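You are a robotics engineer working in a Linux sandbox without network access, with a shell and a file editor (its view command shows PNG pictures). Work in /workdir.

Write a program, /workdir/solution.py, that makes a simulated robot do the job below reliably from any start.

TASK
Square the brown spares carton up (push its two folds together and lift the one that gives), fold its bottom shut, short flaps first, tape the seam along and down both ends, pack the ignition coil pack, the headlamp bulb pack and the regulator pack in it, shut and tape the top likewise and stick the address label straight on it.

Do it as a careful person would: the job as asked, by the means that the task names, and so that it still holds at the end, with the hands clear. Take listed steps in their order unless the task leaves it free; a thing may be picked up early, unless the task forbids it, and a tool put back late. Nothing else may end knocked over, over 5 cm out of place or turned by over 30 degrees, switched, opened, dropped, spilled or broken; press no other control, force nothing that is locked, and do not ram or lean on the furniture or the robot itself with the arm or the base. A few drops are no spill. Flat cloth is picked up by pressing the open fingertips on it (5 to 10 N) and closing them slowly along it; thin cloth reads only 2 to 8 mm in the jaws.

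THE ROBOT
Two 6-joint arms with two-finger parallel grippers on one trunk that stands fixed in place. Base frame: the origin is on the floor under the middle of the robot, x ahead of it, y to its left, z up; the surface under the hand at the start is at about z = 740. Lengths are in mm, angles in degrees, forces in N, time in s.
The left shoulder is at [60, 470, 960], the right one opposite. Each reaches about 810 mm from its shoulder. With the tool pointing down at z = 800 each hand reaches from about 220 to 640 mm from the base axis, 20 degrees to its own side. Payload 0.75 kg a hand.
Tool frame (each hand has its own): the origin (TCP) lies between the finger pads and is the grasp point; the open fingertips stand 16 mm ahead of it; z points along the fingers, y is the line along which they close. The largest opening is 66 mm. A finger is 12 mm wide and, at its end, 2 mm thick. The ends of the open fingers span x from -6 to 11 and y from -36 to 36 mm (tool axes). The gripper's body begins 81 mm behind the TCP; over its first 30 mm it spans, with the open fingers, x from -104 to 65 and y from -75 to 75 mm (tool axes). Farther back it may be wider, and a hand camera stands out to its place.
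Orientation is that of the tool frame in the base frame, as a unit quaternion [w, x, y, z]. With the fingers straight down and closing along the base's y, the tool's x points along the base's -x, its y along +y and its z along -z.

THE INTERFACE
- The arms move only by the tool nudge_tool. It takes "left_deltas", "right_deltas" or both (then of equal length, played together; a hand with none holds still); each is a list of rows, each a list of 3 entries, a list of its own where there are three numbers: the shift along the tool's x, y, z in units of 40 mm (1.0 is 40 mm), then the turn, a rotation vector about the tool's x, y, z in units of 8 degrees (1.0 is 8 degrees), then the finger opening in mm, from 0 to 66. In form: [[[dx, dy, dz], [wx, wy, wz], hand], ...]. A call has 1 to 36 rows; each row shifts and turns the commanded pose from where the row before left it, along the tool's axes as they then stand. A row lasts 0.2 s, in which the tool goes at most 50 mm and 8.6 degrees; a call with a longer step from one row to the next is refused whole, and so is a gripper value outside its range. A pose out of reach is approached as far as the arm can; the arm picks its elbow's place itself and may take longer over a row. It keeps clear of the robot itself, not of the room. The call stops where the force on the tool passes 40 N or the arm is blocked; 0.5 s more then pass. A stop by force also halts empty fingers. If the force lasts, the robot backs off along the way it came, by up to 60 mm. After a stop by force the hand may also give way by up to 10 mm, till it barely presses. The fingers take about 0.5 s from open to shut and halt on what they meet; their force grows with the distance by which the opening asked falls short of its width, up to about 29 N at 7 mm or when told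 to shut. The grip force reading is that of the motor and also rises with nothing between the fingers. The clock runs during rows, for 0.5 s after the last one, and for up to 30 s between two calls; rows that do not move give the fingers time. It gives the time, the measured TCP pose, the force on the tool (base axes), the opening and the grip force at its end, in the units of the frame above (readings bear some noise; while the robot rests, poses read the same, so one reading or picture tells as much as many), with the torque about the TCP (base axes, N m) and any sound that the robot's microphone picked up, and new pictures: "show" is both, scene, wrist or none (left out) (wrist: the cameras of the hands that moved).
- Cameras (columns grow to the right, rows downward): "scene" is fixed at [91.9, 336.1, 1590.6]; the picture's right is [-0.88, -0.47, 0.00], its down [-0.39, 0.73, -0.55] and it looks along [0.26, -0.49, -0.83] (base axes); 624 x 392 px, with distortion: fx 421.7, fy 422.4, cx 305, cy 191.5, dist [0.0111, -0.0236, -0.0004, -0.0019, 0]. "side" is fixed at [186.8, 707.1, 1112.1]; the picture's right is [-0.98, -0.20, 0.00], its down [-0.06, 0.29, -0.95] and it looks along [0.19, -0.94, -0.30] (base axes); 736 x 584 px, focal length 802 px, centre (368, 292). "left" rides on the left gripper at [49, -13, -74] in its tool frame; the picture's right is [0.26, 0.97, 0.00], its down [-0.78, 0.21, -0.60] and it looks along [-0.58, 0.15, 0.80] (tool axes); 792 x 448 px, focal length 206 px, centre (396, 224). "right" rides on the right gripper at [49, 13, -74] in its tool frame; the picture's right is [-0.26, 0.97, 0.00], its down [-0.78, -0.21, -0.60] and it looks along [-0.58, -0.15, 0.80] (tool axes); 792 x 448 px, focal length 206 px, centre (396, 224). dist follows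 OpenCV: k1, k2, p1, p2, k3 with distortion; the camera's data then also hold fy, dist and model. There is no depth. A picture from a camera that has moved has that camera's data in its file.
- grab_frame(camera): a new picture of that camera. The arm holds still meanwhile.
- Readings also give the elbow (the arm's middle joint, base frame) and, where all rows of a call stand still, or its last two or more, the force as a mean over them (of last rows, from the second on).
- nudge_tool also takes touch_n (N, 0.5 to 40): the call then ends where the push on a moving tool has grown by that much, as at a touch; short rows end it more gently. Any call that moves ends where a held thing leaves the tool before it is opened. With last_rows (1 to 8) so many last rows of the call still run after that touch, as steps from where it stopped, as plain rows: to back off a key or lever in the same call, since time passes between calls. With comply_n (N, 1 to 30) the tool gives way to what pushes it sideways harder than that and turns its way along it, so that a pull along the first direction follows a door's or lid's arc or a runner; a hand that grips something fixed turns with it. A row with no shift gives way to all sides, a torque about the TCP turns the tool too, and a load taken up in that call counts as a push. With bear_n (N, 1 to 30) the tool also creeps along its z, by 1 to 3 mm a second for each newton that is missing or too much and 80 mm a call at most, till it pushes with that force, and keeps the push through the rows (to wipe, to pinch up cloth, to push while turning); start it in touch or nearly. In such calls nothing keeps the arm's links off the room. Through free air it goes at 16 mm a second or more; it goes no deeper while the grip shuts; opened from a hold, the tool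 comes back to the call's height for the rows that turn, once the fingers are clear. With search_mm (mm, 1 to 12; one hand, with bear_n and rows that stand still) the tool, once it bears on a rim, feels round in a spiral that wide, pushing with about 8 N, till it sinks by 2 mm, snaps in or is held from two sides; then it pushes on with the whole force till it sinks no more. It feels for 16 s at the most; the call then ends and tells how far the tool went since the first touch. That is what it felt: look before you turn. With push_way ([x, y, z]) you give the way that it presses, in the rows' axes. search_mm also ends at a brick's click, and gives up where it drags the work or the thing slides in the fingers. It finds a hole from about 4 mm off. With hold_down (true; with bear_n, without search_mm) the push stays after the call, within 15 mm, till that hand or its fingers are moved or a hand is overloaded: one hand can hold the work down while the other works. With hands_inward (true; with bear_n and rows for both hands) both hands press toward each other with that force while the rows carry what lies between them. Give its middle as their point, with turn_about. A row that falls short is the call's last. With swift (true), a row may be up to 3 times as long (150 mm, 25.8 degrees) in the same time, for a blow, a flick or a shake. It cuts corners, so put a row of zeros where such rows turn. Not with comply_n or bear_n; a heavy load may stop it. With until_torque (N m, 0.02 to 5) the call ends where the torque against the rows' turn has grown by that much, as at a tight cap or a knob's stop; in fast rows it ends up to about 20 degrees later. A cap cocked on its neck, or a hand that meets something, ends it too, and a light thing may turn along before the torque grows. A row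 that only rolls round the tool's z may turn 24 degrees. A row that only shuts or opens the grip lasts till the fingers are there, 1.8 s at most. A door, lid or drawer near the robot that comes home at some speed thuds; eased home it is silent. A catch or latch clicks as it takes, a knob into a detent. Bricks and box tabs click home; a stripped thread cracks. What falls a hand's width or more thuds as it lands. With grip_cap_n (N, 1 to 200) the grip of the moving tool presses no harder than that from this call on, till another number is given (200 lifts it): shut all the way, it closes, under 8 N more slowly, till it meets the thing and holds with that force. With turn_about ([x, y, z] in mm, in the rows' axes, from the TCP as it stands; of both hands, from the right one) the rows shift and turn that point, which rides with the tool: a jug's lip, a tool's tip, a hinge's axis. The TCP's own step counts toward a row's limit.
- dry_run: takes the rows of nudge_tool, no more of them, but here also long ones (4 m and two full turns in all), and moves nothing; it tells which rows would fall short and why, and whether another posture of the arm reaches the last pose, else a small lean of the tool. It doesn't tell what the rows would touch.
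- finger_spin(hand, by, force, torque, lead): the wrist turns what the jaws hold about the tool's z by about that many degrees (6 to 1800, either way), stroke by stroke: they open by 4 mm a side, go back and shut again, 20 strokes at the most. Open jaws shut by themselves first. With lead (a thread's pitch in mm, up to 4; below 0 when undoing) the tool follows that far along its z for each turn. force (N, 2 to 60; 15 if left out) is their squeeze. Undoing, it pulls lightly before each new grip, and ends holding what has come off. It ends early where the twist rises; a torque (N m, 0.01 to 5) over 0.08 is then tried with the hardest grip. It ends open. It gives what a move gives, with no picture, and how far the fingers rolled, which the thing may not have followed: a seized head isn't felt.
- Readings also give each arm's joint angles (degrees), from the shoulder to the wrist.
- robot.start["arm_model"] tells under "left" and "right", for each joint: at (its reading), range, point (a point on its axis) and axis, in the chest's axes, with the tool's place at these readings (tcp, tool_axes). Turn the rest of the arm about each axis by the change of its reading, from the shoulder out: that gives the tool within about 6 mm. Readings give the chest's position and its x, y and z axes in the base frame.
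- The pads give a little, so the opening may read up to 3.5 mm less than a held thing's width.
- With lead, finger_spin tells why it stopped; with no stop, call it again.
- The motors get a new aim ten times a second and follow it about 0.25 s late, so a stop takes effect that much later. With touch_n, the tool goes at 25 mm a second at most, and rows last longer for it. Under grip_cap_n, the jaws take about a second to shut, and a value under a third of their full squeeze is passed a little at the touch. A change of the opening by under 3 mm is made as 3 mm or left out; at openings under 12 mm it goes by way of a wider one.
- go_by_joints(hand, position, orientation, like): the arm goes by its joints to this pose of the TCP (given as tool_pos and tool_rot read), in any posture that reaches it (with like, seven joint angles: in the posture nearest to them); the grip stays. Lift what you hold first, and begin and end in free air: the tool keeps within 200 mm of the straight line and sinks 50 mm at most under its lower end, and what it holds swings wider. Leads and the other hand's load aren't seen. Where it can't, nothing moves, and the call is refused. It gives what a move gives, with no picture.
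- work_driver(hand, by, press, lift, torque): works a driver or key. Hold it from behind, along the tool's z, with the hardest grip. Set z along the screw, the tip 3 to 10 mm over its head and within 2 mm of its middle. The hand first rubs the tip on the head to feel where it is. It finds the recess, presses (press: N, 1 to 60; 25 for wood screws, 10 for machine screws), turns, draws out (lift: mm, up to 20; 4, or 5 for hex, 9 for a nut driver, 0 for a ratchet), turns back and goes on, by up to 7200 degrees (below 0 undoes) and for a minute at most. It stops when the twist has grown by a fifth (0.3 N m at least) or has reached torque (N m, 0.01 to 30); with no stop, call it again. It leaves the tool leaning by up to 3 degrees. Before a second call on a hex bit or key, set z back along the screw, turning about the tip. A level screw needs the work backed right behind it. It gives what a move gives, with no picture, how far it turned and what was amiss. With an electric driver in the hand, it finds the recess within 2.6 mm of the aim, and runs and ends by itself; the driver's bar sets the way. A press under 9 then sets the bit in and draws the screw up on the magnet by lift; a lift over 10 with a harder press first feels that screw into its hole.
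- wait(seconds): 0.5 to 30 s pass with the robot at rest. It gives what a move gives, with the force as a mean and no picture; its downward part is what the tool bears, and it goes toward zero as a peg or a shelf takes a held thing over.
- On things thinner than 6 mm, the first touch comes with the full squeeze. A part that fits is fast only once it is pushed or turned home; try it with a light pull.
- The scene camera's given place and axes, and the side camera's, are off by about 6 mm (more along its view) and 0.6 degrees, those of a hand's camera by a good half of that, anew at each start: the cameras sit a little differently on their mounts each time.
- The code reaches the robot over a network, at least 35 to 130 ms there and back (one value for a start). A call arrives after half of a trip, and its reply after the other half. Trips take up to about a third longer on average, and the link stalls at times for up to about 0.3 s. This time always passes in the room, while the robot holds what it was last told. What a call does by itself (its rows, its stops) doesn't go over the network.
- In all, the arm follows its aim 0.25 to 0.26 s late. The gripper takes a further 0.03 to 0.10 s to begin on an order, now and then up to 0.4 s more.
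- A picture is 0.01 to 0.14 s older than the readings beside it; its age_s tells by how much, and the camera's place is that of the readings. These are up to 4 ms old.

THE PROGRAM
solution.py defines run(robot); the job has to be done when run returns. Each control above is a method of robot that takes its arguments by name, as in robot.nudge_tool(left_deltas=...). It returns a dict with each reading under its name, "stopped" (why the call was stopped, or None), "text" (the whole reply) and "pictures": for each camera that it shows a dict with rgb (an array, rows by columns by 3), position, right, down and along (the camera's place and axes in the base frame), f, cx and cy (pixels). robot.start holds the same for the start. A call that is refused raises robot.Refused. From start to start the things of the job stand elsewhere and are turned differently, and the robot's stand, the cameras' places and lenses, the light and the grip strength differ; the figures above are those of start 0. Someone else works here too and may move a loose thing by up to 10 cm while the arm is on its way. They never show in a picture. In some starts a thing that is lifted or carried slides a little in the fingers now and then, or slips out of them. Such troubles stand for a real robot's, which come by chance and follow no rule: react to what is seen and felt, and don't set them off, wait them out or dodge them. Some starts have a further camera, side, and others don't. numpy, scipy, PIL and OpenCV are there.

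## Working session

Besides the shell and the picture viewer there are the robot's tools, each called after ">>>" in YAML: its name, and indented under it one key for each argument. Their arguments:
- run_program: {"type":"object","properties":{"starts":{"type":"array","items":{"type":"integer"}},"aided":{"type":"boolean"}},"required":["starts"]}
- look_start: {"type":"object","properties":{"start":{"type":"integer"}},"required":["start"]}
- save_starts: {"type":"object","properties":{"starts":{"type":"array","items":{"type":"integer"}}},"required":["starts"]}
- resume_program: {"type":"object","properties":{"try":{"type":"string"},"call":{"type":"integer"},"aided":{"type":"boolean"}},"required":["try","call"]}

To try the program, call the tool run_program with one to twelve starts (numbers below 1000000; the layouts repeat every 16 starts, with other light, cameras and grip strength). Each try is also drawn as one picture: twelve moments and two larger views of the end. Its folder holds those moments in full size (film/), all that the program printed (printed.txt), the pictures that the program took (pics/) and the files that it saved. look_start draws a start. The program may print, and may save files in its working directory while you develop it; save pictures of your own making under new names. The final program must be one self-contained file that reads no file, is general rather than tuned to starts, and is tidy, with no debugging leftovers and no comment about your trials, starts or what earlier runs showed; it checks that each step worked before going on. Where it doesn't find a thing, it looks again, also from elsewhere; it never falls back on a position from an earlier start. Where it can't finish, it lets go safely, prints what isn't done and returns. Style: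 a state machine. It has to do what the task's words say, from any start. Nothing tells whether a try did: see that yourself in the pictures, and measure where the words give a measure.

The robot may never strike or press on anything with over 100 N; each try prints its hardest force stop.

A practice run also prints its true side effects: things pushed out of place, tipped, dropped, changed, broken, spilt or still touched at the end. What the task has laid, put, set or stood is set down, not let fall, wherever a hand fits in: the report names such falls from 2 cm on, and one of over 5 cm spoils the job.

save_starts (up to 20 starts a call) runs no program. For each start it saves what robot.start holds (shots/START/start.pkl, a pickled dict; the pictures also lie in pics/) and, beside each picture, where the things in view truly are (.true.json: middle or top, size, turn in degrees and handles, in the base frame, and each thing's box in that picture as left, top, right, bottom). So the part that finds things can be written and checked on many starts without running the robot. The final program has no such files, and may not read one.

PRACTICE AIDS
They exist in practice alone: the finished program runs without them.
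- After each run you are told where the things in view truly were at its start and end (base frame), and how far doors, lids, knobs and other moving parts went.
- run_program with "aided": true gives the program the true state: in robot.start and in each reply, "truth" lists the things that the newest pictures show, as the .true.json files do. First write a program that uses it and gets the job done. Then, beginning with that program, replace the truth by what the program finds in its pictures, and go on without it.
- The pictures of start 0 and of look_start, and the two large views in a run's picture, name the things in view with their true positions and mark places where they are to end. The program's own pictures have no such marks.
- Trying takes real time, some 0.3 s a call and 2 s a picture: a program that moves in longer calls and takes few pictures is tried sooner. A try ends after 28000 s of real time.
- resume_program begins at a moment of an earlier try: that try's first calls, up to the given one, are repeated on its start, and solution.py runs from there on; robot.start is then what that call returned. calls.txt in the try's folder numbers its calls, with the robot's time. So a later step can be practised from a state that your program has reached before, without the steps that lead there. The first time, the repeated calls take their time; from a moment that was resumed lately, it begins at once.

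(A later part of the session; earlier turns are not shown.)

```bash
cd /workdir; cat src/head.py src/kin.py src/arms.py
```

```text
import numpy as np, cv2, copy, time, os, pickle
from scipy.spatial.transform import Rotation as Rot
from scipy.optimize import least_squares
np.set_printoptions(precision=1, suppress=True, linewidth=160)
X,Y,Z=np.eye(3); O=np.zeros(3)
def q2R(q): return Rot.from_quat([q[1],q[2],q[3],q[0]]).as_matrix()
def R2q(R):
    q=Rot.from_matrix(R).as_quat(); return [q[3],q[0],q[1],q[2]]
def unit(v): v=np.asarray(v,float); return v/np.linalg.norm(v)
def V(*a): return np.array(a,float)
norm=np.linalg.norm
def capped(v,most): return v*min(1,most/(norm(v)+1e-9))
def frame(z,x):
    z=unit(z); x=np.asarray(x,float); x=unit(x-z*(x@z)); return np.column_stack([x,np.cross(z,x),z])
def rv(v): return Rot.from_rotvec(np.radians(v)).as_matrix()
def logR(R): return Rot.from_matrix(R).as_rotvec(degrees=True)
CAMP={'left':np.array([49,-13,-74.]),'right':np.array([49,13,-74.])}
CAMA={'left':np.array([[0.26,0.97,0],[-0.78,0.21,-0.6],[-0.58,0.15,0.8]]).T,'right':np.array([[-0.26,0.97,0],[-0.78,-0.21,-0.6],[-0.58,-0.15,0.8]]).T}
def look(h,campos,target,imgdown,up=25):
    z=unit(np.array(target,float)-campos); d=np.array(imgdown,float); d=unit(d-z*(d@z)); x=np.cross(d,z)
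    a=np.radians(up); z2=z*np.cos(a)+d*np.sin(a); d2=np.cross(z2,x)
    U,_,W=np.linalg.svd(CAMA[h]); R=np.column_stack([x,d2,z2])@(U@W).T
    return np.array(campos,float)-R@CAMP[h],R
SIDE={'left':1,'right':-1}
def rx(a): c,s=np.cos(a),np.sin(a); return np.array([[1,0,0],[0,c,-s],[0,s,c]])
def ry(a): c,s=np.cos(a),np.sin(a); return np.array([[c,0,s],[0,1,0],[-s,0,c]])
def rz(a): c,s=np.cos(a),np.sin(a); return np.array([[c,-s,0],[s,c,0],[0,0,1]])
def heading(deg): return rz(np.radians(deg))@X
def shoulder(h): return V(60,470*SIDE[h],960)
L1,L2,L3,A0=305.94,300.0,199.8,np.arctan2(60,300)
LO=np.array([-175,-104,2,-175,-105,-175.]);HI=np.array([175,70,178,175,126,175.])
def fk(h,q,full=False):
    s=-SIDE[h]; q=np.radians(q)
    S=np.array([60,470*SIDE[h],960.])
    R1=rz(s*q[0]); E=S+R1@ry(q[1]+A0)@[0,0,L1]
    R3=R1@ry(q[1]+q[2]); W=E+R3@[0,0,L2]
    R=R3@rz(s*q[3])@ry(q[4])@rz(s*q[5])
    p=W+R[:,2]*L3
    return (p,R,E,W) if full else (p,R)
def ik(h,p,R,flip=False):
    s=-SIDE[h]; S=np.array([60,470*SIDE[h],960.])
    W=np.asarray(p,float)-R[:,2]*L3-S
    az=np.arctan2(W[1],W[0]); r=np.hypot(W[0],W[1]); d=np.hypot(r,W[2])
    c=(d*d-L1*L1-L2*L2)/(2*L1*L2)
    if abs(c)>1: return None
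    b=np.arccos(c); up=np.arctan2(r,W[2])-np.arctan2(L2*np.sin(b),L1+L2*c)
    q2=up-A0; q3=b+A0
    M=(rz(az)@ry(q2+q3)).T@R
    q5=np.arccos(np.clip(M[2,2],-1,1)); q4=np.arctan2(M[1,2],M[0,2]); q6=np.arctan2(M[2,1],-M[2,0])
    if flip: q5,q4,q6=-q5,q4-np.pi*np.sign(q4),q6-np.pi*np.sign(q6)
    return np.degrees([s*az,q2,q3,s*q4,q5,s*q6])
def margin(q): return -99 if q is None else float(min((q-LO).min(),(HI-q).min()))
def ikn(h,p,R,near):
    a,b=ik(h,p,R),ik(h,p,R,True)
    if a is None: return None
    return min((a,b),key=lambda q:np.abs(q-near).sum())
def jac(h,q):
    p,R=fk(h,q); cols=[]
    for d in np.eye(6)*.01:
        a,B=fk(h,q+d); cols.append(np.r_[(a-p)/1000/np.radians(.01),logR(B@R.T)/.01])
    return np.array(cols).T

class Trouble(Exception):
    """A step did not go as planned."""
class Dropped(Trouble):
    """A held thing left the fingers."""
STIFF=V(105,265,220,45,45,12)
PLAY=V(.33,.55,.5,.3,.2,.35); SAG=V(0,.15,.15,0,0,0)
BODY=[(x,y,z) for y in range(-75,76,25) for x,z in((-19,-81),(19,-81),(-30,-108),(30,-108))]+[(x,y,z) for y in(-24,0,24) for x,z in(
      (56,-68),(63,-80),(-104,-105),(-85,-98),(-66,-108),(-106,-128),(34,-160),(-34,-160),(35,-230),(-35,-230))]
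FINGER=np.array([(2+side*wide,thick,z) for side in(-1,0,1) for wide,thick,z in((8,2,16),(14,12,-5),(21,21,-25),(27,25,-40),(26,25,-53),(25,25,-67))])
def hull(p,R,gap=66):
    """Points on the outside of a hand."""
    finger=FINGER+Y*gap/2; return p+np.vstack([BODY,finger,finger*[1,-1,1]])@R.T
def clearance(shape,poses):
    """Least distance between the hand, at any of the waypoints, and the shape."""
    points=np.vstack([hull(*w[:3]) for w in poses])
    return (np.abs(np.einsum('nbi,bij->nbj',points[:,None]-shape.C,shape.R))-shape.H).max(2).min()
def lowest(p,R): return hull(p,R)[:,2].min()
def tilted(d,tilt,roll=180):
    """Tool axes that point down, tilted toward d; at roll 180 the camera is underneath."""
    t=np.radians(tilt); return frame(unit(d)*np.sin(t)-Z*np.cos(t),unit(d)*np.cos(t)+Z*np.sin(t))@rz(np.radians(roll))
def tip(p,R): return p-R[:,2]*16,R
def blend(A,B,k): return A@rv(logR(A.T@B)*k)
def slack(hand,poses,flip=False):
    """Least room to a joint limit along a list of poses, in degrees; below zero if out of reach."""
    q=ik(hand,*poses[0][:2],flip); least=margin(q)
    for w in poses[1:]:
        if q is None: break
        n=ikn(hand,*w[:2],q); least=min(least,margin(n) if n is None or np.abs(n-q).max()<70 else -50); q=n
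    return least
class Arms:
    """Moves both arms along waypoints (place, axes, opening, push), making up for joint zeros, friction and softness."""
    def __init__(s,robot,rig):
        s.robot,s.rig,s.now=robot,rig,robot.start
        s.gap={h:66 for h in SIDE}; s.load={h:(0,O) for h in SIDE}; s.cmd,s.goal,s.way,s.push,s.trust={},{},{},{},{}
        s.reset()
    def reset(s):
        for h in SIDE: s.cmd[h],s.goal[h],s.way[h],s.push[h],s.trust[h]=s.reading(h),s.pose(h),np.zeros(6),np.zeros(6),1.
    def reading(s,h): return V(*s.now[h+'_tool_pos']),q2R(s.now[h+'_tool_rot'])
    def raw(s,h):
        q=np.delete(s.now[h+'_joint angles'],2); n=ikn(h,*s.reading(h),q); return q if n is None else n
    def joints(s,h): return s.raw(h)+s.rig.zeros(h)[:6]
    def pose(s,h): return fk(h,s.joints(h))
    def error(s,h): return s.pose(h)[0]-s.goal[h][0]
    def opening(s,h): return s.now[h+'_finger_gap']
    def bend(s,h,q,push):
        weight,at=s.load[h]; total=push+np.r_[Z*weight,np.cross(fk(h,q)[1]@at/1000,Z*weight)]
        return np.degrees(jac(h,q).T@total/STIFF) if total.any() else 0
    def felt(s,h):
        """The force that the hand exerts, from how far its joints trail their command."""
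        q=s.raw(h); aim=ikn(h,*s.cmd[h],q)
        if aim is None: return O
        return np.linalg.lstsq(jac(h,q)[:3].T/STIFF[:,None],np.radians(aim+SAG-PLAY*s.way[h]-q-s.bend(h,q,np.zeros(6))),rcond=None)[0]
    def commands(s,h,path):
        q=s.joints(h); way=s.way[h]; out=[]
        for w in path:
            n=ikn(h,w[0],w[1],q)
            if margin(n)<0: raise Trouble(f'the {h} hand cannot reach {np.round(w[0])}')
            way=np.clip(way+(n-q)/.15,-1,1); q=n; push=w[3] if len(w)>3 else s.push[h]
            out.append(fk(h,q-s.rig.zeros(h)[:6]+PLAY*way-SAG+s.bend(h,q,push))+(w[2] if len(w)>2 else None,way,push))
        return out
    def send(s,**rows):
        s.now=s.robot.nudge_tool(**rows); why=s.now['stopped']
        if why:
            if 'left the tool' in why:
                for h in SIDE:
                    if h+'_deltas' in rows: s.cmd[h],s.goal[h],s.way[h],s.push[h]=s.reading(h),s.pose(h),np.zeros(6),np.zeros(6)
                raise Dropped(why)
            s.reset(); raise Trouble(why)
    def play(s,paths,free=SIDE):
        """Run dense paths together; hands named in free touch nothing, so what error they end with is corrected."""
        n=max(map(len,paths.values())); paths={h:v+[v[-1]]*(n-len(v)) for h,v in paths.items()}
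        aims={h:s.commands(h,v) for h,v in paths.items()}
        for i in range(0,n,36):
            rows={}
            for h,v in aims.items():
                p,R=s.cmd[h]; rows[h+'_deltas']=[]
                for w in v[i:i+36]:
                    if w[2] is not None: s.gap[h]=w[2]
                    d=capped(R.T@(w[0]-p),49); r=capped(logR(R.T@w[1]),8.5)
                    rows[h+'_deltas'].append([(d/40).tolist(),(r/8).tolist(),float(s.gap[h])]); p,R=p+R@d,R@rv(r)
                s.cmd[h],s.way[h],s.push[h],s.goal[h]=(p,R),w[3],w[4],paths[h][min(i+35,n-1)][:2]
            s.send(**rows)
        for h in paths:
            if h in free:
                p,R=s.pose(h); g=s.trust[h]; s.trust[h]=max(.35,g*.6)
                s.cmd[h]=(s.cmd[h][0]+g*capped(p-s.goal[h][0],12),rv(g*capped(logR(R@s.goal[h][1].T),3))@s.cmd[h][1])
    def line(s,h,points,step=30,turn=6,start=None):
        """Dense straight path through waypoints; an entry left out or None stays as it is."""
        p0,R0=start or s.goal[h]; f0=s.push[h]; out=[]
        for w in points:
            p1,R1,gap,f1=(tuple(w)+(None,)*3)[:4]
            p1=p0 if p1 is None else p1; R1=R0 if R1 is None else R1; f1=f0 if f1 is None else np.r_[f1,np.zeros(6-len(f1))]
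            r=logR(R0.T@R1); n=max(1,int(np.ceil(max(norm(p1-p0)/step,norm(r)/turn,norm(f1-f0)/1.5))))
            out+=[(p0+(p1-p0)*i/n,R0@rv(r*i/n),gap,f0+(f1-f0)*i/n) for i in range(1,n+1)]; p0,R0,f0=p1,R1,f1
        return out
    def arc(s,h,p,R,flip=False,start=None):
        """Path on which every joint turns evenly."""
        q0=ikn(h,*(start or s.goal[h]),s.joints(h)); q1=ik(h,p,R,flip)
        if q0 is None or margin(q1)<0: raise Trouble(f'the {h} hand cannot reach {np.round(p)}')
        n=max(2,int(np.abs(q1-q0).max()/10))
        while True:
            w=[fk(h,q0+(q1-q0)*i/n) for i in range(n+1)]
            if all(norm(a[0]-b[0])<38 and norm(logR(a[1].T@b[1]))<7 for a,b in zip(w,w[1:])): return w[1:]
            n+=1+n//8
    def over(s,h,p,R,floor,gap=None,flip=False):
        """Path to a pose that keeps the whole hand above the height floor on the way."""
        up=lambda p,R:(p+Z*max(0,floor-lowest(p,R)),R); first=up(*s.goal[h])
        return s.line(h,[first+(None,O)]+[up(*w)+(gap,) for w in s.arc(h,*up(p,R),flip,first)]+[(p,R,gap)],40,7.5)
    def path(s,h,points,step=30,turn=6,free=SIDE): s.play({h:s.line(h,points,step,turn)},free)
    def both(s,left,right,step=30,turn=6,free=SIDE): s.play({'left':s.line('left',left,step,turn),'right':s.line('right',right,step,turn)},free)
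    def shift(s,h,d,step=30,free=SIDE): s.path(h,[(s.goal[h][0]+d,)],step,free=free)
    def grip(s,h,gap,cap=None,rows=1):
        s.gap[h]=gap; s.send(**{h+'_deltas':[[[0,0,0],[0,0,0],float(gap)]]*rows},**({'grip_cap_n':cap} if cap else {}))
```

```bash
cd /workdir; cat src/see.py
```

```text
TABLE=740.
CARD,BLUE,YELLOW,GREEN,WHITE,GREY,RED,TAPE=range(8)
CORNERS=np.array([[a,b,c] for a in(-1,1) for b in(-1,1) for c in(-1,1)],float)
RIMS=[(i,j) for i in range(8) for j in range(i) if np.abs(CORNERS[i]-CORNERS[j]).sum()==2]
def turn(axis,deg): return rv(unit(axis)*deg)
class Shape:
    """A set of boxes: middles, axes, half sizes and materials."""
    def __init__(s,boxes):
        s.boxes=list(boxes); s.C,s.R,s.H,s.kind=(np.array([b[i] for b in s.boxes]) for i in range(4))
    def __add__(s,o): return Shape(s.boxes+o.boxes)
    def placed(s,p,R): return Shape((p+R@c,R@r,h,k) for c,r,h,k in s.boxes)
    def points(s,box,local): return s.C[box]+np.einsum('nij,nj->ni',s.R[box],local*s.H[box])
    def cast(s,eye,rays):
        """Distance, box and face normal of what each ray meets first (box -1: nothing)."""
        o=np.einsum('bi,bij->bj',eye-s.C,s.R); d=np.einsum('ni,bij->nbj',rays,s.R); d=np.where(np.abs(d)<1e-9,1e-9,d)
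        a=(-o-np.sign(d)*s.H)/d; near=a.max(2); far=((-o+np.sign(d)*s.H)/d).min(2)
        near=np.where((near<far)&(near>0),near,np.inf); box=near.argmin(1); n=np.arange(len(rays)); face=a[n,box].argmax(1)
        return near[n,box],np.where(np.isfinite(near[n,box]),box,-1),-s.R[box,:,face]*np.sign(d[n,box,face])[:,None]
def carton(wall=90,top=(0,0,0,0),bottom=(0,0,0,0)):
    """In its own axes (length, width, toward the top); flaps in the order front, back, left, right."""
    c,s=np.cos(np.radians(wall)),np.sin(np.radians(wall)); d,n=V(c,s,0),V(s,-c,0); out=[]
    for i,(mid,along,inward) in enumerate(((-75*d,X,Y),(75*d,X,-Y),(-110*X,d,n),(110*X,d,-n))):
        half,high,flap,slot=(110,50.5,75,SLOT[0]) if i<2 else (75,47,70,SLOT[1]); mid=mid-1.75*inward
        out.append((mid,np.column_stack([along,inward,Z]),V(half,1.75,high),CARD))
        for up,a in((Z,np.radians(top[i])),(-Z,np.radians(bottom[i]))):
            way=up*np.cos(a)+inward*np.sin(a)
            out.append((mid+up*high+way*flap/2,np.column_stack([along,np.cross(way,along),way]),V(half-slot,1.75,flap/2),CARD))
    return Shape(out)
SLOT=[0,2]
PACKS={BLUE:V(125,45,42),YELLOW:V(85,45,45),GREEN:V(80,50,36)}
def block(size,kind): return Shape([(Z*size[2]/2,np.eye(3),V(*size)/2,kind)])
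def disc(at,radius,half,kind,n=8):
    return Shape((V(*at),rz(np.pi*i/n),V(radius,radius*np.tan(np.pi/2/n),half),kind) for i in range(n))
ROLLER=V(102.5,-58,0); HANDLE=V(-125,-26.4,0)
GUN=(disc((0,0,0),52.6,24,TAPE)+disc((0,0,2),35.8,23,RED)+disc(ROLLER,12.8,24,TAPE,4)
     +Shape([(HANDLE,np.eye(3),V(64,10,14.3),RED),(V(69.2,-20.3,0),rz(np.radians(-63.5)),V(49,.4,24),TAPE)]))
LABEL=block((114,76,.4),WHITE); FEEDER=block((118,120,75),GREY).placed(X*26,np.eye(3)); STAND=block((430,1200,830),GREY)
def lookup(image,uv):
    uv=np.asarray(uv,np.float32)-.5; flat=uv.reshape(-1,2); pad=-len(flat)%500
    flat=np.vstack([flat,np.zeros((pad,2),np.float32)]).reshape(-1,500,2)
    out=cv2.remap(image,flat,None,cv2.INTER_LINEAR,borderMode=cv2.BORDER_CONSTANT,borderValue=np.nan)
    return out.ravel()[:out.size-pad].reshape(uv.shape[:-1])
class View:
    """One picture, with the camera's place and a map for each material."""
    def __init__(s,pic,p,R,levels=None):
        s.p,s.R=p,R; s.f=V(pic['f'],pic.get('fy',pic['f'])); s.c=V(pic['cx'],pic['cy']); s.dist=np.array(pic.get('dist',np.zeros(5)),float)
        s.rgb=pic['rgb']; soft=cv2.GaussianBlur(s.rgb.astype(np.float32),(0,0),.8); r,g,b=np.log(soft+8).transpose(2,0,1)
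        s.light=(r+g+b)/3; s.warm=r-b; s.green=g-(r+b)/2; s.size=V(*r.shape[::-1])
        s.levels=s.table_levels() if levels is None else levels; w,g,light=s.warm-s.levels[0],s.green-s.levels[1],s.light-s.levels[2]
        ramp=lambda x,a,b:np.clip((x-a)/(b-a),0,1).astype(np.float32); plain=ramp(-w,.08,.3)
        s.pure={CARD:ramp(w,.03,.12)*ramp(-w,-.45,-.3),BLUE:ramp(-w,.8,1.3),YELLOW:ramp(w,.3,.9)*ramp(g,.1,.3),GREEN:ramp(g,.15,.35)*ramp(-w,.2,.5),
                RED:ramp(-g,.1,.5)*ramp(w,.1,.4),TAPE:ramp(w,.2,.7)*ramp(-g,-.45,-.3),WHITE:ramp(-w,.08,.22)*ramp(light,-.35,.05)}
        s.maps={**s.pure,CARD:ramp(w,-.03,.2)*1.3*(1-.7*ramp(w,.5,.75))}
        for k in PACKS: s.maps[k]=np.maximum(s.pure[k],np.maximum(plain,ramp(w,.3,.6))*np.clip(cv2.GaussianBlur(s.pure[k],(0,0),5)*6,0,.9))
        s.dark=cv2.dilate(((s.light<4.3)&(w<-.2)&(w>-.75)&(g<.15)).astype(np.float32),np.ones((3,3)))
        s.blurs={}
    def table_levels(s):
        """Warmth, greenness and brightness of the bare table."""
        uv=s.project(np.stack(np.meshgrid(np.arange(270,640,6.),np.arange(-640,380,6.),[TABLE]),-1).reshape(-1,3))
        light,warm,green=(lookup(m,uv) for m in(s.light,cv2.GaussianBlur(s.warm,(0,0),2),s.green))
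        lit=light>np.nanpercentile(light,80)-.6; mid=np.percentile(warm[lit],60); lit&=(warm>mid-.2)&(warm<mid+.1)
        return V(np.percentile(warm[lit],35),np.median(green[lit]),np.median(light[lit]))
    def blurred(s,kind,sigma):
        if (kind,sigma) not in s.blurs: s.blurs[kind,sigma]=cv2.GaussianBlur(s.maps[kind],(0,0),sigma)
        return s.blurs[kind,sigma]
    def project(s,P,p=None,R=None):
        Q=(P-(s.p if p is None else p))@(s.R if R is None else R); z=np.maximum(Q[...,2],5); x,y=Q[...,0]/z,Q[...,1]/z
        if s.dist.any():
            k1,k2,p1,p2,k3=s.dist; r=np.minimum(x*x+y*y,1.2); k=1+r*(k1+r*(k2+r*k3))
            x,y=x*k+2*p1*x*y+p2*(r+2*x*x),y*k+p1*(r+2*y*y)+2*p2*x*y
        return np.stack([x,y],-1)*s.f+s.c
    def rays(s,uv):
        K=np.array([[s.f[0],0,s.c[0]],[0,s.f[1],s.c[1]],[0,0,1]]); xy=cv2.undistortPoints(np.asarray(uv,float).reshape(-1,1,2),K,s.dist)[:,0]
        d=np.c_[xy,np.ones(len(xy))]@s.R.T; return d/np.linalg.norm(d,axis=1)[:,None]
    def onto(s,uv,z):
        d=s.rays(uv); return s.p+d*((z-s.p[2])/d[:,2])[:,None]
    def outline(s,shape,spacing=5):
        """Points on the edges that the picture should show; normals point out of the material."""
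        box,local,step=[],[],[]
        for b in range(len(shape.C)):
            uv=s.project(shape.points(np.full(8,b),CORNERS))
            for i,j in RIMS:
                n=min(int(np.linalg.norm(uv[i]-uv[j])/spacing),40); t=(np.arange(n)[:,None]+.5)/max(n,1)
                box+=[b]*n; local+=list(CORNERS[i]*(1-t)+CORNERS[j]*t); step+=[(CORNERS[j]-CORNERS[i])*.002]*n
        box,local,step=np.array(box,int),np.reshape(local,(-1,3)),np.reshape(step,(-1,3)); P=shape.points(box,local); uv=s.project(P)
        keep=((uv>4)&(uv<s.size-4)).all(1)&((P-s.p)@s.R[:,2]>30)
        if not keep.any(): return None
        box,local,step,P,uv=box[keep],local[keep],step[keep],P[keep],uv[keep]
        t=s.project(shape.points(box,local+step))-uv; n=t[:,::-1]*[1,-1]/np.linalg.norm(t,axis=1)[:,None]
        far=np.linalg.norm(P-s.p,axis=1); seen=shape.cast(s.p,(P-s.p)/far[:,None])[0]>far-1
        hit={k:shape.cast(s.p,s.rays(uv+n*k)) for k in(-2.5,-.15,.15,2.5)}
        mine={k:(h[1]>=0)&(shape.kind[h[1]]==shape.kind[box]) for k,h in hit.items()}
        rim=(mine[-.15]!=mine[.15])&(mine[-2.5]==mine[-.15])&(mine[2.5]==mine[.15])
        a,b=hit[-2.5],hit[2.5]; crease=mine[-2.5]&mine[2.5]&mine[.15]&mine[-.15]&(((a[2]*b[2]).sum(1)<.75)|(np.abs(np.nan_to_num(a[0],posinf=0)-np.nan_to_num(b[0],posinf=0))>40))
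        n[mine[.15]&rim]*=-1; keep=seen&(rim|crease)
        return dict(box=box[keep],local=local[keep],uv=uv[keep],n=n[keep],rim=rim[keep],kind=shape.kind[box[keep]])
    def find(s,o,reach):
        """Where each of those points lies in the picture, and how clear its edge is."""
        k=np.arange(-reach-1,reach+1.1,.5); t=o['n'][:,::-1]*[1,-1]
        uv=o['uv'][:,None,None]+o['n'][:,None,None]*k[:,None,None]+t[:,None,None]*np.arange(-2,3)[:,None]
        slope=lambda m,i:(lambda v:v[:,:-4]-v[:,4:])(lookup(m,uv[i]).mean(2)); r=np.zeros((len(t),len(k)-4))
        for kind in set(o['kind']):
            i=(o['kind']==kind)&o['rim']
            if i.any(): r[i]=np.maximum(slope(s.maps[kind],i),0)+np.clip(-slope(s.light,i),0,1)*.8
        i=~o['rim']
        if i.any(): r[i]=np.minimum(np.abs(slope(s.light,i))*2.5,2)*.6
        k=k[2:-2]; r=np.nan_to_num(r); j=np.clip((r*np.exp(-.5*(k/reach)**2)).argmax(1),1,len(k)-2); n=np.arange(len(t))
        j=np.clip(j+np.stack([r[n,j-1],r[n,j],r[n,j+1]]).argmax(0)-1,1,len(k)-2)
        a,b,c=r[n,j-1],r[n,j],r[n,j+1]; at=k[j]+np.clip(.25*(a-c)/np.minimum(a-2*b+c,-1e-6),-.5,.5)
        uv=o['uv']+o['n']*at[:,None]; clear=np.clip((b-.15)/.3,0,1)*((b>=a)&(b>=c))
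        inside,outside=(np.nan_to_num(lookup(s.dark,uv+o['n']*k),nan=1)>.3 for k in(-3,3))
        o['open']=~inside&~(outside&((np.abs(at)>1.6)|(clear<.5))); return uv,clear*~inside*np.where(outside,.5,1)
def solve(misfit,x,spread,mean=None,soft=.7):
    """Robust Gauss-Newton; misfit gives weights and pixel distances, spread is the prior's width."""
    x=np.array(x,float); mean=x.copy() if mean is None else mean; w,r0=misfit(x); P=np.diag(1/np.square(spread))
    J=np.column_stack([(misfit(x+d)[1]-r0)/d.sum() for d in np.diag(spread)*1e-3]); d=np.zeros(len(x))
    for k in(4,2,1.4,1,1,1):
        u=w/(1+((r0+J@d)/(soft*k))**2); H=J.T@(J*u[:,None])+P; d=-np.linalg.solve(H,J.T@(u*r0)+P@(x-mean))
    return x+d,H,r0+J@d
def measure(view,shape,reach):
    o=view.outline(shape)
    if o is not None and len(o['uv']): o['at'],o['clear']=view.find(o,reach); return o
def offsets(view,o,shape,*camera): return ((view.project(shape.points(o['box'],o['local']),*camera)-o['at'])*o['n']).sum(1)
def fit(views,make,x,spread,reaches=(6,4,3)):
    """Settle a model's parameters on the edges, each camera giving a little; gives them, their uncertainty and the share of edges that agree."""
    n=len(x); x=mean=np.r_[x,np.zeros(6*len(views))]; spread=np.r_[spread,np.tile(WOBBLE,len(views))]; views=[copy.copy(v) for v in views]; mounts=[(v.p,v.R) for v in views]
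    def camera(i,x): return mounts[i][0]+x[n+6*i:][:3],mounts[i][1]@rv(x[n+6*i+3:][:3])
    for reach in reaches:
        shape=make(x[:n])
        for i,v in enumerate(views): v.p,v.R=camera(i,x)
        found={i:o for i,v in enumerate(views) if (o:=measure(v,shape,reach))}
        if not found: return x[:n],spread[:n],0.
        w=np.concatenate([o['clear'] for o in found.values()])
        def misfit(y):
            m=shape if (y[:n]==x[:n]).all() else make(y[:n]); return w*.5,np.concatenate([offsets(views[i],o,m,*camera(i,y)) for i,o in found.items()])
        x,H,r=solve(misfit,x,spread,mean,max(.7,reach/4))
    return x[:n],np.sqrt(np.diag(np.linalg.inv(H)))[:n],(w*(np.abs(r)<1.6)).sum()/max(sum(o['open'].sum() for o in found.values()),len(w)*.4)
WOBBLE=V(1,1,1,.2,.2,.2)
def contrast(view,shape,o,uv,margin):
    """How much more of the material lies just inside the outline than just outside, for each set of pixels."""
    total=0
    for kind in set(o['kind'][o['rim']]):
        i=o['rim']&(o['kind']==kind); m=view.blurred(kind,margin/2); n=o['n'][i]*margin
        total=total+np.nan_to_num(lookup(m,uv[:,i]-n)-lookup(m,uv[:,i]+n)).sum(1)
    return total+np.zeros(len(uv))
def search(views,make,x,span,step,swing,turn_step):
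    """Try places and turns around x (whose first entries are x, y and yaw) and give the best."""
    g=np.arange(-(span//step),span//step+1)*step; shifts=np.stack(np.meshgrid(g,g,[0.]),-1).reshape(-1,3); best=(-1e9,x)
    for yaw in np.arange(-(swing//turn_step),swing//turn_step+1)*turn_step:
        y=np.array(x,float); y[2]+=yaw; shape=make(y); score=np.zeros(len(shifts))
        for view in views:
            o=view.outline(shape,7)
            if o is None or not o['rim'].any(): continue
            P=shape.points(o['box'],o['local']); margin=np.clip(step*view.f[0]/norm(P.mean(0)-view.p),2.5,8)
            score+=contrast(view,shape,o,view.project(P+shifts[:,None]),round(margin))/len(P)**.5
        y[:2]+=shifts[score.argmax(),:2]
        if score.max()>best[0]: best=(score.max(),y)
    return best[1]
def upright(shape,z): return lambda x:shape.placed(V(x[0],x[1],z),rz(np.radians(x[2])))
FLAT=carton(2).placed(V(0,0,6.1),np.column_stack([X,Z,-Y]))
THINGS={'flat':upright(FLAT,TABLE),'gun':upright(GUN,TABLE+29),'label':upright(LABEL,TABLE+75),**{k:upright(block(v,k),TABLE+9) for k,v in PACKS.items()}}
def lying(x):
    """The carton on its front wall: that wall's middle, yaw and the angle of the end walls."""
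    u=heading(x[2]); a=np.radians(x[3])
    return carton(x[3]).placed(V(x[0],x[1],TABLE+3.5)+75*(u*np.cos(a)+Z*np.sin(a)),np.column_stack([u,Z,np.cross(u,Z)]))
def patch(view,kind,size,z,area):
    """Middles of the places on the level z where a patch of that size best shows the material."""
    xs,ys=np.arange(area[0],area[1],3.),np.arange(area[2],area[3],3.); P=np.stack(np.meshgrid(xs,ys,[z]),-1)[:,:,0]
    m=np.nan_to_num(lookup(view.pure[kind],view.project(P))); m=cv2.GaussianBlur(m,(0,0),size/9)-cv2.GaussianBlur(m,(0,0),size/3)
    return P[np.unravel_index(m.argmax(),m.shape)]
def spot(view,name,near=None):
    """Find a thing that lies on the table: x, y, yaw and the share of its edges that agree."""
    make=THINGS[name]; area=(230,720,-760,420) if near is None else (near[0]-150,near[0]+150,near[1]-150,near[1]+150)
    if name=='flat':
        x=search([view],make,V(*patch(view,CARD,250,TABLE+8,(300,600,-450,50))[:2],-90),120,12,45,5); x=search([view],make,x,16,4,5,2.5)
    elif name=='gun':
        x=search([view],make,V(*patch(view,RED,70,TABLE+54,area)[:2],0),150,10,60,6); x=search([view],make,x,12,4,6,3)
    elif name=='label':
        x=search([view],make,V(*patch(view,WHITE,90,TABLE+75,(420,680,20,320))[:2],0),36,4,60,5)
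    else:
        x=search([view],make,V(*patch(view,name,60,TABLE+40,(250,560,-200,400) if near is None else area)[:2],0),32,4,90,7.5)
    x,_,share=fit([view],make,x,(8,8,6),(5,3,3)); return x,share
def nearest_turn(M): u,_,w=np.linalg.svd(M); return u@w
TIP_CORNERS=np.array([[8,-33.7,16],[8,33.7,16]])
class Rig:
    """What is known of the cameras' mounts and the joints' zeros: the scene camera, then for each arm six joints and its camera."""
    SPREAD=np.r_[[7]*3,[.6]*3,np.tile([1,1,1,3,1.5,2,3.5,2.5,4.5,.35,.35,.35],2)]
    def __init__(s): s.fix=np.zeros(30); s.levels={}
    def zeros(s,hand,fix=None): return (s.fix if fix is None else fix)[6 if hand=='left' else 18:][:12]
    def mount(s,hand,fix=None):
        a=s.zeros(hand,fix); return CAMP[hand]+a[6:9],nearest_turn(CAMA[hand])@rv(a[9:])
    def camera(s,name,base,fix=None):
        if name=='scene': a=s.fix if fix is None else fix; return base[0]+a[:3],base[1]@rv(a[3:6])
        p,R=fk(name,base+s.zeros(name,fix)[:6]); c,C=s.mount(name,fix); return p+R@c,R@C
    def view(s,name,pic,joints=None):
        base=joints if name!='scene' else (V(*pic['position']),nearest_turn(np.column_stack([pic['right'],pic['down'],pic['along']])))
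        v=View(pic,*s.camera(name,base),s.levels.get(name)); v.name,v.base=name,base; return v
    def fingertips(s,hand,views):
        """The two fingertips' corners in a hand's pictures: the fingers alone are dark in all of them."""
        bright=np.max([v.rgb.mean(2).astype(np.float32) for v in views],0); out=[]
        for side,guess in zip((-1,1),views[0].project(TIP_CORNERS,*s.mount(hand))):
            x,y=(guess-32).astype(int); w=cv2.resize(bright[y:y+64,x:x+64],None,fx=4,fy=4,interpolation=cv2.INTER_CUBIC)
            part=cv2.connectedComponents((w<np.mean(np.percentile(w,(8,80)))).astype(np.uint8))[1]; root=part[150:,0 if side<0 else -1]
            if not root.any(): return None
            xy=np.argwhere(part==np.bincount(root[root>0]).argmax())[:,::-1]; k=xy@V(-side*.7,-1)
            out.append((xy[k>k.max()-1.5].mean(0)+.5)/4+[x,y])
        return np.array(out)
    def aim(s,view,shape):
        """Turn one hand picture's camera onto the things; true if enough of their edges agree."""
        o=view.outline(shape,8)
        if o is None or o['rim'].sum()<15: return False
        g=np.arange(-9,9.1,1.2); turns=np.stack(np.meshgrid(g,g,g),-1).reshape(-1,3); p,R=view.p,view.R
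        Q=(shape.points(o['box'],o['local'])-p)@R@Rot.from_rotvec(turns,degrees=True).as_matrix()
        x=np.r_[0,0,0,turns[contrast(view,shape,o,view.project(Q,O,np.eye(3)),5).argmax()]]
        for reach in(11,8,5,3):
            view.p,view.R=p+x[:3],R@rv(x[3:]); o=measure(view,shape,reach)
            if o is None: return False
            x,_,r=solve(lambda x:(o['clear'],offsets(view,o,shape,p+x[:3],R@rv(x[3:]))),x,V(10,10,10,4,4,4),np.zeros(6),max(.7,reach/4))
        view.p,view.R=p+x[:3],R@rv(x[3:]); return (o['clear']*(np.abs(r)<1.6)).sum()>max(25,.4*o['open'].sum())
    def calibrate(s,views,places):
        """Fit cameras, joint zeros and the things' places to all pictures at once."""
        names=list(places); tips={}
        def shape(x): return sum((THINGS[n](x[30+3*i:]) for i,n in enumerate(names[1:],1)),THINGS[names[0]](x[30:]))
        x=np.r_[s.fix,np.ravel([places[n] for n in names])]; mean=np.r_[np.zeros(30),x[30:]]; spread=np.r_[s.SPREAD,np.tile([25,25,5],len(names))]
        for hand in SIDE:
            own=[v for v in views if v.name==hand]
            if own and (t:=s.fingertips(hand,own)) is not None: tips[hand]=(own[0],t)
        used=[v for v in views if v.name=='scene' or s.aim(v,shape(x))]
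        for turn,reach in enumerate((3,6,4,3,3)):
            found=[(v,o) for v in used if (o:=measure(v,shape(x),reach))]
            w=np.concatenate([o['clear']*(.5 if v.name=='scene' else .2) for v,o in found]+[np.ones(4)]*len(tips))
            def misfit(x):
                m=shape(x)
                return w,np.concatenate([offsets(v,o,m,*s.camera(v.name,v.base,x)) for v,o in found]+[(v.project(TIP_CORNERS,*s.mount(h,x))-t).ravel() for h,(v,t) in tips.items()])
            for soft in((8,2) if turn==0 else(max(.8,reach/4),)): x,H,r=solve(misfit,x,spread,mean,soft)
            s.fix=x[:30]; used=views
            for v in views: v.p,v.R=s.camera(v.name,v.base)
        shares=[]
        for v,o in found: shares.append((v.name,(o['clear']*(np.abs(r[:len(o['uv'])])<1.6)).sum()/max(o['open'].sum(),30))); r=r[len(o['uv']):]
        return {n:x[30+3*i:33+3*i] for i,n in enumerate(names)},shares
```

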